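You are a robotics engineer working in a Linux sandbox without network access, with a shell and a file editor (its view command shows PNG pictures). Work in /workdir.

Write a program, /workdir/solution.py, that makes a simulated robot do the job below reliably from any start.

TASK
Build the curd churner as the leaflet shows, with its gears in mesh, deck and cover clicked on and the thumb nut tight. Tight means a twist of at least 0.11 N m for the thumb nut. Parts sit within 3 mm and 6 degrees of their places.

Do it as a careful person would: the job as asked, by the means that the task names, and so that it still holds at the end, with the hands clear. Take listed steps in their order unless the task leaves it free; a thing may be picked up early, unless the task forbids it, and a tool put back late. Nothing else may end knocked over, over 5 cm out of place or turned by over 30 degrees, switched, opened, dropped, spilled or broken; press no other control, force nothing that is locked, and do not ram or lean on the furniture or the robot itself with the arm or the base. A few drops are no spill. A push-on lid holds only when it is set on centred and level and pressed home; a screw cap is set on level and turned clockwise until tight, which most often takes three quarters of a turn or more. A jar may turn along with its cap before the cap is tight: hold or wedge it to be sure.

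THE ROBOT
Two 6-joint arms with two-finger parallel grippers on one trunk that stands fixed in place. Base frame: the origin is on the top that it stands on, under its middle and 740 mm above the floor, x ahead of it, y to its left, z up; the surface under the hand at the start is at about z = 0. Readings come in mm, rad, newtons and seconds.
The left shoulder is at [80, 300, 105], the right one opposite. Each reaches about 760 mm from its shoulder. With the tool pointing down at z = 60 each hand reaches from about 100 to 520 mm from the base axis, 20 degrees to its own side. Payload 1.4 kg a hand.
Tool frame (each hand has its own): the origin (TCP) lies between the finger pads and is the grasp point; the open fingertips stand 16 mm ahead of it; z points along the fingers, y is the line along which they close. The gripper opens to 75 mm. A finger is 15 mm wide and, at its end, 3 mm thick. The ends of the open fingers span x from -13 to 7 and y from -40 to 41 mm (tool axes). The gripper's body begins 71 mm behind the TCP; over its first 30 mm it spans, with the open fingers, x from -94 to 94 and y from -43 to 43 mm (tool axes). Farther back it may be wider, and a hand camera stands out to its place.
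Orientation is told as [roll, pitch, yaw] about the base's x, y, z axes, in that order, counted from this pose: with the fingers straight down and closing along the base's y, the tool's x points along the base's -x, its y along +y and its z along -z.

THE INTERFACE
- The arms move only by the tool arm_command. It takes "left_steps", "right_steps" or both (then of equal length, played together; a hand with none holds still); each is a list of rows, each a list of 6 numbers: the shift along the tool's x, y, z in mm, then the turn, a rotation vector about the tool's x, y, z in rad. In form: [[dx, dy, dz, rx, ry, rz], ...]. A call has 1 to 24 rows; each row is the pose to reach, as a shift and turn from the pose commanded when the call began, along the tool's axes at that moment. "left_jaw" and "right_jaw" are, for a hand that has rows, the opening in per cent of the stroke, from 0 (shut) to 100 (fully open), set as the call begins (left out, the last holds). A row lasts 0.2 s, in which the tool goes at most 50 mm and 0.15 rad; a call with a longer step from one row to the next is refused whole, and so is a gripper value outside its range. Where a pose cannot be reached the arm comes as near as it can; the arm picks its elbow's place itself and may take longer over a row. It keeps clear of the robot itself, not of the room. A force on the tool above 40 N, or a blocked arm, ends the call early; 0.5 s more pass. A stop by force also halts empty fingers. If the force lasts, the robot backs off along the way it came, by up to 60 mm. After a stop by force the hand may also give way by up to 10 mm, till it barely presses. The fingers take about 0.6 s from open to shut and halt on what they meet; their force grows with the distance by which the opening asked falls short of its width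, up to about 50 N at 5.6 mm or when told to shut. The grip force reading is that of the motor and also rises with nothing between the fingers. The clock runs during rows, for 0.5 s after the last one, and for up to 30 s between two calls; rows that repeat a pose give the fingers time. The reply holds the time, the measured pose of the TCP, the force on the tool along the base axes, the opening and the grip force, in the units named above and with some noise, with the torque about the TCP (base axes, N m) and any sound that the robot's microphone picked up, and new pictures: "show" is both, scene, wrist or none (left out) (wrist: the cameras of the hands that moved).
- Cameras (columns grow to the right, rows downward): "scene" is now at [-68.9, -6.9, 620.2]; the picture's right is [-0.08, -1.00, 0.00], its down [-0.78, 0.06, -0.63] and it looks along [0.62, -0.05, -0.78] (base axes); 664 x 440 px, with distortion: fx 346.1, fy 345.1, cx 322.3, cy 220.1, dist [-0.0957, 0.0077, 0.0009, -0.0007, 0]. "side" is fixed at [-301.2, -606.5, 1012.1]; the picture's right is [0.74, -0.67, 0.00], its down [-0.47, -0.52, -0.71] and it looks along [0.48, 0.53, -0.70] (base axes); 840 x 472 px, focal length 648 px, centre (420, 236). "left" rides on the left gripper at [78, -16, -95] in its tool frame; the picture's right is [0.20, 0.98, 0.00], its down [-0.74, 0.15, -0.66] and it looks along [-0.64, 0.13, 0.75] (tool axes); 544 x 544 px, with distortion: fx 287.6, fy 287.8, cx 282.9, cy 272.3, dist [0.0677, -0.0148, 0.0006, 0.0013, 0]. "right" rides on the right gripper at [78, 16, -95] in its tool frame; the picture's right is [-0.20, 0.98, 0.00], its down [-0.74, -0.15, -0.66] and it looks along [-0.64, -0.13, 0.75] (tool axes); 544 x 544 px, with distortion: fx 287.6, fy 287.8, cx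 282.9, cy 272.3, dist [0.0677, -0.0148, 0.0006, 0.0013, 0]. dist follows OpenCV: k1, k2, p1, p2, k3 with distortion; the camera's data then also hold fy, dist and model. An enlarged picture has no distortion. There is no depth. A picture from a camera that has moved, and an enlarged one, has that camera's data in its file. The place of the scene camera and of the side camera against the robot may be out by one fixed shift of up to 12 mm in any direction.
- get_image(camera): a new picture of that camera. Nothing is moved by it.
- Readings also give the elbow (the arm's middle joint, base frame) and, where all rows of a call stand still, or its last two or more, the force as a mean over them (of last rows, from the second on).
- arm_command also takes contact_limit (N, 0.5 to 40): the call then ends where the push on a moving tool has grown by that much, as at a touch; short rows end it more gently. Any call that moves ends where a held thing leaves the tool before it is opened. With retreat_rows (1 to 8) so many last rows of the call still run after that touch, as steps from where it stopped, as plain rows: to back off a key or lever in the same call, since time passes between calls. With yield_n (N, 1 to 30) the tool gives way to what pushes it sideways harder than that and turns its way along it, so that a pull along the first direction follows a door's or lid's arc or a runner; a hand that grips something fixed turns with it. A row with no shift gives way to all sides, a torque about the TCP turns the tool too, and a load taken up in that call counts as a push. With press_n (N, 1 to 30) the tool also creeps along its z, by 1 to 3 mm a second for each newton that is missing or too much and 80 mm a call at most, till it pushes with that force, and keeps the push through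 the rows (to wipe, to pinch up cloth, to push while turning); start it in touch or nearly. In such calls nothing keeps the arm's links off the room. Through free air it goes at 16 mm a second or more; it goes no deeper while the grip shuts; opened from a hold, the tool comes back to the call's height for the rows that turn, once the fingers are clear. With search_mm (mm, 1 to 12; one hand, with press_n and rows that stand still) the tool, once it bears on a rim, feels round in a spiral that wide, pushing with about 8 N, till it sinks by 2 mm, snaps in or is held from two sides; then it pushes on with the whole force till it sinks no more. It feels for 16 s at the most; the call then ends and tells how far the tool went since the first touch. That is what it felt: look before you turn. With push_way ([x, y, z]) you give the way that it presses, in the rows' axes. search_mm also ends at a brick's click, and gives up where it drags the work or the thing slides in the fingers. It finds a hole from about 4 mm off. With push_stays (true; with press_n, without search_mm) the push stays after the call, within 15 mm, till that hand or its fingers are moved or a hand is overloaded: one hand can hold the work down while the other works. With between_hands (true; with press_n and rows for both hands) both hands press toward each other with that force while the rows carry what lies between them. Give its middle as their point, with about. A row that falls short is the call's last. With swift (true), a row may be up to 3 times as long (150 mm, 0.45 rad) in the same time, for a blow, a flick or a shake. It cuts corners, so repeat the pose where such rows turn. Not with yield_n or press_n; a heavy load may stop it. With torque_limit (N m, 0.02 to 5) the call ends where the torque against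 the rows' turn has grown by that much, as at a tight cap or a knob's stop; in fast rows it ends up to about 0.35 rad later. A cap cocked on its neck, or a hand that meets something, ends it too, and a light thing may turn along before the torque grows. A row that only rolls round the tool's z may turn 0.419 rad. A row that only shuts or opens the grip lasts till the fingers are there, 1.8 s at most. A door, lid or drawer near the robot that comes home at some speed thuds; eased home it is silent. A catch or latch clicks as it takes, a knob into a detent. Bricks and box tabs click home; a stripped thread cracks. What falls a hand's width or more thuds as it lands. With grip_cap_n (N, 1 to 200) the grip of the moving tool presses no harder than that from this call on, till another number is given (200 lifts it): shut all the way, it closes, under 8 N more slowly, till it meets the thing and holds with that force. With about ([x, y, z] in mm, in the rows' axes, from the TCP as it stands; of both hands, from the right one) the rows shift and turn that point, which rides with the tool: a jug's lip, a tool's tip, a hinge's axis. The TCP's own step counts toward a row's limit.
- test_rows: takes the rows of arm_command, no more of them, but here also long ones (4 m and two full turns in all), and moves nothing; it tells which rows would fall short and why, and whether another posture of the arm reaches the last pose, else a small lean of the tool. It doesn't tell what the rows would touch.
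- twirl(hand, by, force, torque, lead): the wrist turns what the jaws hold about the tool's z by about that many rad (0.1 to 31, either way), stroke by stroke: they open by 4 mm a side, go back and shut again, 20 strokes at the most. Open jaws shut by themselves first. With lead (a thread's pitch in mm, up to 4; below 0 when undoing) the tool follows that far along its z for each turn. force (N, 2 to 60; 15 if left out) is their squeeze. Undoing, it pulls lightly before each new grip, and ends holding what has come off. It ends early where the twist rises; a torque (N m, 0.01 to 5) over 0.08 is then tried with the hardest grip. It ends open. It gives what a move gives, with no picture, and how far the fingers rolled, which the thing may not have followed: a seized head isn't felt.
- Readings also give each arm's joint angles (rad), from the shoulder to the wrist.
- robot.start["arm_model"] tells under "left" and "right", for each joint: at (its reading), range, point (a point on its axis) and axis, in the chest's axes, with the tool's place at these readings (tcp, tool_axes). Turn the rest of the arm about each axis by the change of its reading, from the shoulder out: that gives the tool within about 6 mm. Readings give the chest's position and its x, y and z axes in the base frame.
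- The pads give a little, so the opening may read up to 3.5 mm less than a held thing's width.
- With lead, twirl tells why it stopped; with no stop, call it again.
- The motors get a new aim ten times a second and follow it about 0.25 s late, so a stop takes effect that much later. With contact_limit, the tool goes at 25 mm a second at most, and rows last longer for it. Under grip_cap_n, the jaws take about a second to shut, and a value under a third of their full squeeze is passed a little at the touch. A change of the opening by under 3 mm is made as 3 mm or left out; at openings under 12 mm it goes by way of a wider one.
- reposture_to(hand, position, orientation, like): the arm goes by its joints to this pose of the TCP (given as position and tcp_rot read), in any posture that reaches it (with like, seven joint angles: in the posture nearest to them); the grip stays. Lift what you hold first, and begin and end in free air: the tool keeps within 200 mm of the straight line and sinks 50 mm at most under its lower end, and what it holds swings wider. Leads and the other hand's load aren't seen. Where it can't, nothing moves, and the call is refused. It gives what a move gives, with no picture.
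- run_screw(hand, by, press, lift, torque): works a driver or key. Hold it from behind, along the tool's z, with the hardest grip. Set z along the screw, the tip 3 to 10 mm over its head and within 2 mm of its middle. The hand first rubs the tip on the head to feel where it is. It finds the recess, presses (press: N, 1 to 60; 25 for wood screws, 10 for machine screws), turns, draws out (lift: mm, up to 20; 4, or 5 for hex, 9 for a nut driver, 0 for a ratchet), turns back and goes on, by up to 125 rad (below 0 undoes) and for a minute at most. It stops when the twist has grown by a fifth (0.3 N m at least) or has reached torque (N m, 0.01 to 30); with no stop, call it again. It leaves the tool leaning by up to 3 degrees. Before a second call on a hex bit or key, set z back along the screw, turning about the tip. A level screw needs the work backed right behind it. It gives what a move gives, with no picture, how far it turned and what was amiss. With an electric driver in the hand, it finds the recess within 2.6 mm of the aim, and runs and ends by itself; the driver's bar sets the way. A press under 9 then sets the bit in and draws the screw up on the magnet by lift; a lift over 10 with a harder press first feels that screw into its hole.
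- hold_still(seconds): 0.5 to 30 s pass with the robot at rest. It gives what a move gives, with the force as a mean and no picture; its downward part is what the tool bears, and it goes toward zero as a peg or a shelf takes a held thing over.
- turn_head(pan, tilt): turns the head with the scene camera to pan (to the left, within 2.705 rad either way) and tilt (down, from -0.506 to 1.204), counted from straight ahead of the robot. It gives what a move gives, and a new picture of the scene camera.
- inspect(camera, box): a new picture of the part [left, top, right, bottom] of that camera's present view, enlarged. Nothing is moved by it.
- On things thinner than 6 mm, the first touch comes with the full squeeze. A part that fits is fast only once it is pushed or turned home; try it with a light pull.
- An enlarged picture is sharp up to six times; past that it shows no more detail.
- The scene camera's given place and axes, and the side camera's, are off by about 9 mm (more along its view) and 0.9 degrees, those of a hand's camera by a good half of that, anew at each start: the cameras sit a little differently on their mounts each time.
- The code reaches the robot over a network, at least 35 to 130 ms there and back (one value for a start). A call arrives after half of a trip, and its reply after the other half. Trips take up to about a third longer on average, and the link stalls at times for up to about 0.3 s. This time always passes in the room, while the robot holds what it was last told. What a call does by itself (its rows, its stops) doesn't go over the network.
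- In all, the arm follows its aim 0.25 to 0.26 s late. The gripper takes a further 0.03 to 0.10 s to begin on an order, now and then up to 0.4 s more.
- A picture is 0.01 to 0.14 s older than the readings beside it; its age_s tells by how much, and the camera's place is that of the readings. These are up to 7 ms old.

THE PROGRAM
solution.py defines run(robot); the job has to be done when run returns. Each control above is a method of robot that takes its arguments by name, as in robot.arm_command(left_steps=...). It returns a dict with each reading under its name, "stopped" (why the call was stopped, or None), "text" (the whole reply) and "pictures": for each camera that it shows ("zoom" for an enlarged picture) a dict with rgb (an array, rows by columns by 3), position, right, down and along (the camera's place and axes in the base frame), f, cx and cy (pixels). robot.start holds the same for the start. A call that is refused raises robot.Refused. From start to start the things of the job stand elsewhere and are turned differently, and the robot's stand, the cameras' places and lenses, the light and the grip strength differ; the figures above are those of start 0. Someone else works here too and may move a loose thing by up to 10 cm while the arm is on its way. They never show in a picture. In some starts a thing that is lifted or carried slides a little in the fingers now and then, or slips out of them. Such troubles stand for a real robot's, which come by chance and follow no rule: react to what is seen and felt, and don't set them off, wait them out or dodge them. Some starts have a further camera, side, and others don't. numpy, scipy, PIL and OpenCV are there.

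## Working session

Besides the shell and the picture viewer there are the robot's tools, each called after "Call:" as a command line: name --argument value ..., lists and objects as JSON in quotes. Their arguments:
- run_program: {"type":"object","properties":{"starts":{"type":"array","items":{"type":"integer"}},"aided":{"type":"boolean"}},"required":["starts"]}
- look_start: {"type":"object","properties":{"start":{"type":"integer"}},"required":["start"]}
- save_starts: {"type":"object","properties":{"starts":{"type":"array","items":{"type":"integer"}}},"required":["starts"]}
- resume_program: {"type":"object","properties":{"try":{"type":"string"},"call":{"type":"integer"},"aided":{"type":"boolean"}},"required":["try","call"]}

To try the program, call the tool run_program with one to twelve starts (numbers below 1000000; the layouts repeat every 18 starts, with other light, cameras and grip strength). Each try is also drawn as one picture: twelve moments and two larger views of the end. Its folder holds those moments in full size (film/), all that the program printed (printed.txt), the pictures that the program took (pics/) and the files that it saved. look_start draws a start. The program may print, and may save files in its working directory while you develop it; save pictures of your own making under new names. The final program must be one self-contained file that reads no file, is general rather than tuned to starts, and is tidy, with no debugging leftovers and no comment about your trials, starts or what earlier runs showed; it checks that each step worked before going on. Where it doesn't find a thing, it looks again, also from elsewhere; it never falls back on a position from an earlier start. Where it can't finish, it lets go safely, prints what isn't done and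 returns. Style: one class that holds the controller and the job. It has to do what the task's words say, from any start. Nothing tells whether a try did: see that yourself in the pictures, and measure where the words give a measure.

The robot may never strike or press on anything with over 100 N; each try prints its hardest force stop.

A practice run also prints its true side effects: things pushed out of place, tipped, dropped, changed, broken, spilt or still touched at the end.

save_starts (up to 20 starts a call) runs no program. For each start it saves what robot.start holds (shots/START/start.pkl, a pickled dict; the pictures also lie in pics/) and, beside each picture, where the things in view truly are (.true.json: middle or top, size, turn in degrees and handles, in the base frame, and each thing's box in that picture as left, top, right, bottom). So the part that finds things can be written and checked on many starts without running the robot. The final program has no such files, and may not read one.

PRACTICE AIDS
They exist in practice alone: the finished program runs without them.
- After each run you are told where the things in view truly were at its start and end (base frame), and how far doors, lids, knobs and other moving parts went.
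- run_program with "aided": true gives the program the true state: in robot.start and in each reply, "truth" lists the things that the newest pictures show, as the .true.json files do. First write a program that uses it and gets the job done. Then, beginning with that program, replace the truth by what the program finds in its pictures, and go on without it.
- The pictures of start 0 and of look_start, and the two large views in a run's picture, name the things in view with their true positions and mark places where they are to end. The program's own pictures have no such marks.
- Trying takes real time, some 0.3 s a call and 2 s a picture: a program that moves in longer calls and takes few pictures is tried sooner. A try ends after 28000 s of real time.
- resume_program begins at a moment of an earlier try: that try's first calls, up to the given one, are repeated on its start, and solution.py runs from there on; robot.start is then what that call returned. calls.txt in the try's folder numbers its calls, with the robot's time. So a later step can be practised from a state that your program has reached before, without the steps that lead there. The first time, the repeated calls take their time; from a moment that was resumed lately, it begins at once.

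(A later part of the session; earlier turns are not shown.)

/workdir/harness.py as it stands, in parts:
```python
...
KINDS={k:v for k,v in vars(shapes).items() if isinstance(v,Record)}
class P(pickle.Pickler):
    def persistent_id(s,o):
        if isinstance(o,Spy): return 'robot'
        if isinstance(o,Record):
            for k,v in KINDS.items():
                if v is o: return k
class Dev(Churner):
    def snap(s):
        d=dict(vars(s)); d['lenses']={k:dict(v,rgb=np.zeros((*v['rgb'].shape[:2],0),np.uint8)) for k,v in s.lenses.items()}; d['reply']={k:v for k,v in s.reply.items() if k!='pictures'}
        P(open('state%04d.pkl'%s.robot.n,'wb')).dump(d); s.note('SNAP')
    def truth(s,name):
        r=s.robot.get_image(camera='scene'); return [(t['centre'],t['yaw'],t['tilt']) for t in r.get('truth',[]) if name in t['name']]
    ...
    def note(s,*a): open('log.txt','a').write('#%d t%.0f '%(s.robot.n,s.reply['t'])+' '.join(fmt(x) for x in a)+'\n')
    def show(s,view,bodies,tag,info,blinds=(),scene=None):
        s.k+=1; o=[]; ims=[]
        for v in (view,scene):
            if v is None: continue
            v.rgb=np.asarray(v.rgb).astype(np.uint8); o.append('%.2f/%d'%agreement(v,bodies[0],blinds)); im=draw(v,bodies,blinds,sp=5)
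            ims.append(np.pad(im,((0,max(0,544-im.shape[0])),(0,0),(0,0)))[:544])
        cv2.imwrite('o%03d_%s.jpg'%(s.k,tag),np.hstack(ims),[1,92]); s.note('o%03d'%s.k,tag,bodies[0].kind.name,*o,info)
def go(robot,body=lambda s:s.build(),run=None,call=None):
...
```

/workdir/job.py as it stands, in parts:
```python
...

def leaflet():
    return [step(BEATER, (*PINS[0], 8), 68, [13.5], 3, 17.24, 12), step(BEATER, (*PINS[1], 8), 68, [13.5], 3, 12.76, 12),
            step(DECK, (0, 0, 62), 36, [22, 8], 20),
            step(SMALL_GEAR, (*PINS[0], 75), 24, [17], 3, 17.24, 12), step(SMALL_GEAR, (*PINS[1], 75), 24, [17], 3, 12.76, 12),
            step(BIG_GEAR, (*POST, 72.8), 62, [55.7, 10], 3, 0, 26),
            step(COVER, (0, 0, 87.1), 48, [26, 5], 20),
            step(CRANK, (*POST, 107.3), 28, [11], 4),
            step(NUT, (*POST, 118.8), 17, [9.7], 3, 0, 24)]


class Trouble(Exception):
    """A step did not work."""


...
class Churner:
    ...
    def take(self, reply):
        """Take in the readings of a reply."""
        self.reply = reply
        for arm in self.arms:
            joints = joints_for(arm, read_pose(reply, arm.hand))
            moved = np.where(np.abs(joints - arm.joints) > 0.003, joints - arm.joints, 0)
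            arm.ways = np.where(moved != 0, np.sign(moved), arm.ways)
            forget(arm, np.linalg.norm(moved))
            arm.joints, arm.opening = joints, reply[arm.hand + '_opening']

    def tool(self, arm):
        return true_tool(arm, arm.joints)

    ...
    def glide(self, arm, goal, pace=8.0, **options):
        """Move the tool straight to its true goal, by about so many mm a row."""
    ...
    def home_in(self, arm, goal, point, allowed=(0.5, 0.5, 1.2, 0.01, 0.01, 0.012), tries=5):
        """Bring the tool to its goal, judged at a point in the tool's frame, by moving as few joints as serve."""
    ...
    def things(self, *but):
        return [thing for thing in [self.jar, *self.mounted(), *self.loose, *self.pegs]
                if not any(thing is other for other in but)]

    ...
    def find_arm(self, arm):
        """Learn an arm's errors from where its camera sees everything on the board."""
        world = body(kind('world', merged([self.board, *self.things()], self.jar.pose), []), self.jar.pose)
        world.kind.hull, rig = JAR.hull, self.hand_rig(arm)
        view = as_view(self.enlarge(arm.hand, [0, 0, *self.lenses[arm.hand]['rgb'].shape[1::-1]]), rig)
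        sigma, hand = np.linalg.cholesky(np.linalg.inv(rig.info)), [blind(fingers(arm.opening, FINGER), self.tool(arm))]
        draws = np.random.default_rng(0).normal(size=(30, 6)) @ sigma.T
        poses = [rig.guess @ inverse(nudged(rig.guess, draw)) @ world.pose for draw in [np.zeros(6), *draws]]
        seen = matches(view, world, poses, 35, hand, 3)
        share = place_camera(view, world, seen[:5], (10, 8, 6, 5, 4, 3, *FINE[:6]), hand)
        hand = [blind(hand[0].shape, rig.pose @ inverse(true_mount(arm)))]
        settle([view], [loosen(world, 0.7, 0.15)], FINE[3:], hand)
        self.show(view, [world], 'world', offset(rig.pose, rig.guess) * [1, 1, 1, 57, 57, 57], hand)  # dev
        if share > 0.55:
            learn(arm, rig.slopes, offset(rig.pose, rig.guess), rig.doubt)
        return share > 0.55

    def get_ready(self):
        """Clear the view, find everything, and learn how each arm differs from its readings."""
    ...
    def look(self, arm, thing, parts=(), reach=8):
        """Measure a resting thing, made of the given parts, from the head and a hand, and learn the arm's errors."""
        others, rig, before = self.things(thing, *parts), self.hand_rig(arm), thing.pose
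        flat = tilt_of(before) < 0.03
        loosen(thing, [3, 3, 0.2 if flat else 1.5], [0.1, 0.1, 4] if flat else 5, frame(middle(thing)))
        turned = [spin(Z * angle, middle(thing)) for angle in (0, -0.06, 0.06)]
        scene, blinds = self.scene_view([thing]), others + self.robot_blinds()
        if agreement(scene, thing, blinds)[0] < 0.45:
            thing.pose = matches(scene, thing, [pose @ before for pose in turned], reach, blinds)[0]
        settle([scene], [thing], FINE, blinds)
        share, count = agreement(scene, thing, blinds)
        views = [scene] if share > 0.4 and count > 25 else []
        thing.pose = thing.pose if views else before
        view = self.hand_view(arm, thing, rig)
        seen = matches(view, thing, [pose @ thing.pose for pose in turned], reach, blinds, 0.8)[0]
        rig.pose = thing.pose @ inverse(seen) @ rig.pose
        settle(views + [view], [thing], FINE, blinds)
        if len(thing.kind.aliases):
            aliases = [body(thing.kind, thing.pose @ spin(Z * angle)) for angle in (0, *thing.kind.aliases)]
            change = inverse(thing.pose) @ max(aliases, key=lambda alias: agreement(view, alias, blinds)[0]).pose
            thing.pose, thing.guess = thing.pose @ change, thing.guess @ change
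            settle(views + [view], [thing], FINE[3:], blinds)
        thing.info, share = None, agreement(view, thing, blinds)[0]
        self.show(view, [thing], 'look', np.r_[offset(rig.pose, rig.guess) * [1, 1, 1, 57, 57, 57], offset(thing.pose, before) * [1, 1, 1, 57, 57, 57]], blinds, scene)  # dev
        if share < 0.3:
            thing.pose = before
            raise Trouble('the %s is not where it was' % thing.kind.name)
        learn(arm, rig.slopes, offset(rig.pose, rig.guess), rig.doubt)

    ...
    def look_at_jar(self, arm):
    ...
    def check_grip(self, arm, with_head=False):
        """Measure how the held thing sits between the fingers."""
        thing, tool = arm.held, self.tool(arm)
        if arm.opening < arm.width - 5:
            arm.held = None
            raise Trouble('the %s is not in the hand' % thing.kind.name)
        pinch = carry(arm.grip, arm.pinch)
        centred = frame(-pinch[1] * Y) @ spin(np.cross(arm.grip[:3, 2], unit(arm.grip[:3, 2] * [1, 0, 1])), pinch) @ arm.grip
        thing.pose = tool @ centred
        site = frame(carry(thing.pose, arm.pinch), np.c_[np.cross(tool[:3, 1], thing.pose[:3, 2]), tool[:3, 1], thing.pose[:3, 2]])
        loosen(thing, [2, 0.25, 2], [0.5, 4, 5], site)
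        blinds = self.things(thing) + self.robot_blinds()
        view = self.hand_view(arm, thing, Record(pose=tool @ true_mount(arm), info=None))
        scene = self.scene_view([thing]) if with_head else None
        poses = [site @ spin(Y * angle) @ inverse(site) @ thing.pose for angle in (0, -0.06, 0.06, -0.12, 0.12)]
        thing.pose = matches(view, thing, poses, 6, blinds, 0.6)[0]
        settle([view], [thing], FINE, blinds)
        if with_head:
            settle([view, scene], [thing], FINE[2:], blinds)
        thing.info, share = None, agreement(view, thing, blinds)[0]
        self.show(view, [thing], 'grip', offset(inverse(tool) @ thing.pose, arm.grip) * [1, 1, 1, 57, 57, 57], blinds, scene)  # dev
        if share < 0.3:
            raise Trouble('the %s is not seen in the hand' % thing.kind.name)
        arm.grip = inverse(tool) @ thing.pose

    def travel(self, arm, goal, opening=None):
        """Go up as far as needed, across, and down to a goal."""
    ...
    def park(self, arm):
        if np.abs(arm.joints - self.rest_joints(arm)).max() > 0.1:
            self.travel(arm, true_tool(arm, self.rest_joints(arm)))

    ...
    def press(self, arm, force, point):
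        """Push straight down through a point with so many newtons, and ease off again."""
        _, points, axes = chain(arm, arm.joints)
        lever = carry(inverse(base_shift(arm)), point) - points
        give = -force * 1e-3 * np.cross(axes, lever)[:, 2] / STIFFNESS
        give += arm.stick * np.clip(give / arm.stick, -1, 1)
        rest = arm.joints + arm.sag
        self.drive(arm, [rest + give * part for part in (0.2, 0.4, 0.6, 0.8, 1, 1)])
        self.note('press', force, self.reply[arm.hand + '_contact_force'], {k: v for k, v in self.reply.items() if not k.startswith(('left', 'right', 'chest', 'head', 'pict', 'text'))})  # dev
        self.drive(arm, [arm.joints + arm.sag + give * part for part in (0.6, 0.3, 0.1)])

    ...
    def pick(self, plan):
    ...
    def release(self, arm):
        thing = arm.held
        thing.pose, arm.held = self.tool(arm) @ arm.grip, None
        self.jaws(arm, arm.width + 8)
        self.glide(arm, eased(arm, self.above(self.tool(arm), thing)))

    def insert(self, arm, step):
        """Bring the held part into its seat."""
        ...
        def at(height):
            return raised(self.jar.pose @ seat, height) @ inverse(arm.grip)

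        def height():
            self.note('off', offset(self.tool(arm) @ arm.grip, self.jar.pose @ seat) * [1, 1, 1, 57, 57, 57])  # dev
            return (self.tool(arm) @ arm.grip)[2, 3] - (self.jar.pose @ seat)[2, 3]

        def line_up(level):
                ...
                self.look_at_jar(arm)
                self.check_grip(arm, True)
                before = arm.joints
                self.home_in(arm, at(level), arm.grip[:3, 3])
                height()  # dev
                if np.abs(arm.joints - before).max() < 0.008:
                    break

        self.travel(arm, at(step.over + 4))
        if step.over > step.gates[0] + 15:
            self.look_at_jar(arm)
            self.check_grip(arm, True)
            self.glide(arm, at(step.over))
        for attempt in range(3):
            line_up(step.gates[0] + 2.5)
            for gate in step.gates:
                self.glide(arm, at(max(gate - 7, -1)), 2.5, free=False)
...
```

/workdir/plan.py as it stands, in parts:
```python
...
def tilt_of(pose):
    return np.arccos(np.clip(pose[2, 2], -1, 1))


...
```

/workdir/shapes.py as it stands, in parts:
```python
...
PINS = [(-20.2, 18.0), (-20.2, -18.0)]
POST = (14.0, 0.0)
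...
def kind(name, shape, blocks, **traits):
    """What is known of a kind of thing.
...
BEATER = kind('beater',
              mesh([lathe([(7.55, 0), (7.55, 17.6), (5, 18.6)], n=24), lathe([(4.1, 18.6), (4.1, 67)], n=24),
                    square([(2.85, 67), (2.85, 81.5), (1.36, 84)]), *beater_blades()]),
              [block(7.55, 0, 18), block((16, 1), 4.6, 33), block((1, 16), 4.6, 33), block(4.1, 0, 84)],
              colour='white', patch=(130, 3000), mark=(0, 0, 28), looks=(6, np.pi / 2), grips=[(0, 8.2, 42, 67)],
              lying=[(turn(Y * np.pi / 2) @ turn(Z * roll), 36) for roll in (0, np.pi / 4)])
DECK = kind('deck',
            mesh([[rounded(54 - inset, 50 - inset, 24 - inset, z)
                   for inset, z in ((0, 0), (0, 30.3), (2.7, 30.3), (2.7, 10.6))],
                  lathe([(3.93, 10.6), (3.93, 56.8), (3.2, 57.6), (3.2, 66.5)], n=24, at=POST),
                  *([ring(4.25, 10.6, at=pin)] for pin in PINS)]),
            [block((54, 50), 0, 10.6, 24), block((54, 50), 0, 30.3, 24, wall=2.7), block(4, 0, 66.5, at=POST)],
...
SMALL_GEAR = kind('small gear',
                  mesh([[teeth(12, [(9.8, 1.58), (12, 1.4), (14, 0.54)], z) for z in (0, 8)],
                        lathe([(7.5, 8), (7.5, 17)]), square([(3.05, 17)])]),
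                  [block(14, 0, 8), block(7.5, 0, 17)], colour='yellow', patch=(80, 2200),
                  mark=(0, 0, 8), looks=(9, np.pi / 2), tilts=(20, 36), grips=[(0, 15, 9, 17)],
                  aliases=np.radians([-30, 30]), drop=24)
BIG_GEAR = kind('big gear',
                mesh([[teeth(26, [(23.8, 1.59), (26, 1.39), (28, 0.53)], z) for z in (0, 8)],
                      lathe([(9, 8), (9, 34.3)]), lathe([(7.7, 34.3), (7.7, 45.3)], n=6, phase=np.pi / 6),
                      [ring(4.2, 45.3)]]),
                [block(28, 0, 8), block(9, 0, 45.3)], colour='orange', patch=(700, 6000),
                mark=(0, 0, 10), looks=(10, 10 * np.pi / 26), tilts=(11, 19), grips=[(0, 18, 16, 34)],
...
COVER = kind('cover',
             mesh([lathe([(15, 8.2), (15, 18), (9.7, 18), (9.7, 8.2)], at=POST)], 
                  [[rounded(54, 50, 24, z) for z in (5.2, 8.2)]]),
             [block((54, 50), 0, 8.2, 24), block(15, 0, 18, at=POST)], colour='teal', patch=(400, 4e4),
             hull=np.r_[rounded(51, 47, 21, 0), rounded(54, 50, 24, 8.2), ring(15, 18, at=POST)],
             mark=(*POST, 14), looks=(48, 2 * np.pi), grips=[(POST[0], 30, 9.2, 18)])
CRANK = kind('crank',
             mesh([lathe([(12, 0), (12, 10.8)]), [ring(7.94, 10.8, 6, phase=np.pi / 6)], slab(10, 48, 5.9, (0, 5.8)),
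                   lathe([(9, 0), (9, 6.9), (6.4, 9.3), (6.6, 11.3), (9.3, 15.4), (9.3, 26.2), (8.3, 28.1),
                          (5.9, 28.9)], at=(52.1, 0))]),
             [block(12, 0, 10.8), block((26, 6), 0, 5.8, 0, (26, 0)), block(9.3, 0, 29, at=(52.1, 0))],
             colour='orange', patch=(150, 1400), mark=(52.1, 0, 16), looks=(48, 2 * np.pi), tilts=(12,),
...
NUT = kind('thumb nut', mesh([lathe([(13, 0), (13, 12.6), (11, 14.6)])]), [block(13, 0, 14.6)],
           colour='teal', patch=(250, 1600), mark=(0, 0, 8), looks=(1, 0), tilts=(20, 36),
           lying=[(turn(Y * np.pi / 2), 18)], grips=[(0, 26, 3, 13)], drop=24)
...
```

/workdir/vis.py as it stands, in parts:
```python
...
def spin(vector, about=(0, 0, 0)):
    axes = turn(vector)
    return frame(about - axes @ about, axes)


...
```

```bash
cd /workdir
python - <<'E'
s=open('job.py').read()
old=s[s.index("def leaflet():"):s.index("class Trouble")]
s=s.replace(old,'''def leaflet():
    return [step(BEATER, (*PINS[0], 7), 69, [14], 3, 17.24, 12), step(BEATER, (*PINS[1], 7), 69, [14], 3, 12.76, 12),
            step(DECK, (0, 0, 64.7), 33, [19, 5.3], 20),
            step(SMALL_GEAR, (*PINS[0], 75.3), 24, [15], 3, 17.24, 12), step(SMALL_GEAR, (*PINS[1], 75.3), 24, [15], 3, 12.76, 12),
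            step(BIG_GEAR, (*POST, 75.3), 62, [55.9, 46, 8], 3, 0, 26),
            step(COVER, (0, 0, 89.8), 48, [25.6, 14.6, 5], 20),
            step(CRANK, (*POST, 109.6), 28, [11], 4),
            step(NUT, (*POST, 121.5), 17, [9.7], 3, 0, 24)]


''')
s=s.replace("""        self.reply = reply
        for arm""","""        self.reply = reply
        self.heard += ''.join(line for line in reply['text'].split('\\n') if line.startswith('heard'))
        if 'heard' in reply['text']: self.note([line for line in reply['text'].split('\\n') if line.startswith('heard')][0])  # dev
        for arm""")
s=s.replace("""self.note('press', force, self.reply[arm.hand + '_contact_force'], {k: v for k, v in self.reply.items() if not k.startswith(('left', 'right', 'chest', 'head', 'pict', 'text'))})""","self.note('press', force, self.reply[arm.hand + '_contact_force'])")
old=s[s.index("        self.travel(arm, at(step.over + 4))"):]
s=s.replace(old,'''        def passes(gate):
            self.glide(arm, at(max(gate - 7, -1.5)), 2.5, free=False)
            return height() < max(gate - 3.5, 2)

        self.travel(arm, at(step.over + 4))
        if step.over > step.gates[0] + 15:
            self.look_at_jar(arm)
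            self.check_grip(arm, True)
            self.glide(arm, at(step.over))
        if step.kind is NUT:
            line_up(step.gates[0] + 3)
            self.snap()  # dev
            return
        for gate in step.gates:
            for attempt in range(6):
                if attempt % 2 == 0 and (attempt or gate == step.gates[0]):
                    line_up(gate + 3)
                else:
                    self.glide(arm, at(gate + 3), 4, free=False)
                    self.home_in(arm, at(gate + 3), arm.grip[:3, 3], tries=3)
                    height()  # dev
                if passes(gate):
                    break
            else:
                raise Trouble('the %s does not go in' % step.kind.name)
        self.glide(arm, at(-1), 2.5, free=False)
        self.press(arm, step.push, (self.tool(arm) @ arm.grip)[:3, 3])
        height()  # dev
        step.part = arm.held
        self.loose = [thing for thing in self.loose if thing is not arm.held]
        self.release(arm)
        step.part.pose = self.jar.pose @ seat

    def build(self):
        if self.jar is None:  # dev
            self.get_ready()
        for step in self.steps:
            if step.part is not None:  # dev
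                continue  # dev
            self.snap()  # dev
            plan = min((self.plan(thing, step) for thing in self.loose if thing.kind is step.kind), key=lambda plan: plan.cost)
            self.note('STEP', step.kind.name, plan.arm.hand, plan.cost, np.degrees(tilt_of(plan.grip @ spin(X * np.pi))))  # dev
            for arm in self.arms:
                if arm is not plan.arm:
                    self.park(arm)
            self.pick(plan)
            self.insert(plan.arm, step)
            if step.kind is not NUT:
                self.look_at_jar(plan.arm)
''')
s=s.replace("self.show(view, [thing], 'look',","self.record(arm, view, scene, thing, parts, blinds)  # dev\n        self.show(view, [thing], 'look',")
s=s.replace("        self.show(view, [world], 'world',","        self.record(arm, view, None, world, self.things(), hand)  # dev\n        self.show(view, [world], 'world',")
s=s.replace("        self.show(view, [thing], 'grip',","        self.record(arm, view, scene, thing, (), blinds)  # dev\n        self.show(view, [thing], 'grip',")
open('job.py','w').write(s)
s=open('harness.py').read()
s=s.replace("    def truth(s,name):","""    def record(s,arm,view,scene,thing,parts,blinds):
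        pk=lambda v:None if v is None else Record(png=cv2.imencode('.png',np.asarray(v.rgb).astype(np.uint8))[1],f=v.f,centre=v.centre,pose=v.rig.pose)
        if RECORD: P(open('r%03d.pkl'%(s.k+1),'wb')).dump(Record(arm=Record(**{**vars(arm),'held':None}),held=thing is arm.held,view=pk(view),scene=pk(scene),name=thing.kind.name,pose=thing.pose,parts=[(p.kind.name,p.pose) for p in parts],blinds=[(b.kind.name if hasattr(b,'kind') else b.shape,b.pose) for b in blinds]))
    def truth(s,name):""").replace("class P(","RECORD=True\nclass P(")
open('harness.py','w').write(s)
E
cat > solution.py <<'E'
import sys; sys.path.insert(0,'/workdir')
from harness import *
def run(robot): go(robot)
E
cat > lg.sh <<'E'
#!/bin/bash
# lg.sh RUN [regex]
cat /workdir/runs/$1*/log.txt | sed 's/-0\.0/0/g; s/ 0\.0/ 0/g; s/\[0\.0/[0/g' | grep -E "${2:-.}" | cut -c1-${3:-150}
E
chmod +x lg.sh; python -c "import solution"
```

```text
(no output)
```

Call:
run_program --starts '[0]'

```text
start 0: the program ran to its end; ended at 300 s after 230 calls; force stops 0; side effects: ch pinion1 is still touched; picture: runs/015_start0/film.png
truly, at the start (base frame, mm): churner beater middle [257.0, 190.0, 51.0], turned 103.0 degrees; small gear middle [216.0, -131.0, 14.0], turned -146.0 degrees; churner beater middle [276.0, 260.0, 51.0], turned 71.0 degrees; small gear middle [210.0, -4.0, 9.0], turned -151.0 degrees; big gear middle [308.0, -275.0, 32.0], turned -134.0 degrees; churner crank middle [295.0, 344.0, 24.0], turned 93.0 degrees; gear deck middle [464.0, 263.0, 43.0], turned 75.0 degrees; gear cover middle [378.0, -132.0, 18.0], turned -174.0 degrees; thumb nut middle [423.0, -295.0, 17.0], turned -177.0 degrees; churner jar middle [345.0, 40.0, 44.0], turned -90.0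 degrees; churner work board middle [375.0, 40.0, 12.0], turned -90.0 degrees; purple stock tumbler middle [680.0, -425.0, 45.0], turned 90.0 degrees; blue stock tumbler middle [585.0, 575.0, 45.0], turned 90.0 degrees; churner leaflet middle [652.0, -38.0, 133.0], turned -90.0 degrees; red stock tumbler middle [675.0, -510.0, 45.0], turned 90.0 degrees; yellow stock tumbler middle [685.0, 505.0, 45.0], turned 90.0 degrees
truly, at the end (base frame, mm): churner beater middle [326.0, 59.0, 58.0], turned 74.0 degrees; small gear middle [215.0, -131.0, 14.0], turned -146.0 degrees; churner beater middle [362.0, 59.0, 58.0], turned 16.0 degrees; small gear middle [362.0, 57.0, 116.0], turned -163.0 degrees; big gear middle [308.0, -275.0, 32.0], turned -134.0 degrees; churner crank middle [295.0, 344.0, 24.0], turned 93.0 degrees; gear deck middle [341.0, 36.0, 112.0], turned -90.0 degrees; gear cover middle [378.0, -132.0, 18.0], turned -174.0 degrees; thumb nut middle [423.0, -295.0, 17.0], turned -177.0 degrees; churner jar middle [345.0, 40.0, 44.0], turned -90.0 degrees; churner work board middle [375.0, 40.0, 12.0], turned -90.0 degrees; churner leaflet middle [652.0, -38.0, 133.0], turned -90.0 degrees
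e "/workdir/job.py", line 311, in look
    raise Trouble('the %s is not where it was' % thing.kind.name)
job.Trouble: the churner is not where it was

calls 230 real 415
```

```bash
cd /workdir && ls && wc -l vis.py kin.py shapes.py find.py plan.py job.py harness.py && cat lg.sh
```

```text
__pycache__
c1.py
c2.py
c3.py
dev.py
f1.py
f2.py
f3.py
fake.py
find.py
g1.py
geo.py
harness.py
job.py
kin.py
kt.py
lg.sh
lib.py
pics
plan.py
runs
shapes.py
shots
solution.py
start0
t1.py
t2.py
t3.py
t4.py
t5.py
t6.py
t7.py
tile.py
v
vis.py
  268 vis.py
  124 kin.py
  132 shapes.py
  217 find.py
  104 plan.py
  534 job.py
   52 harness.py
 1431 total
#!/bin/bash
# lg.sh RUN [regex]
cat /workdir/runs/$1*/log.txt | sed 's/-0\.0/0/g; s/ 0\.0/ 0/g; s/\[0\.0/[0/g' | grep -E "${2:-.}" | cut -c1-${3:-150}
```

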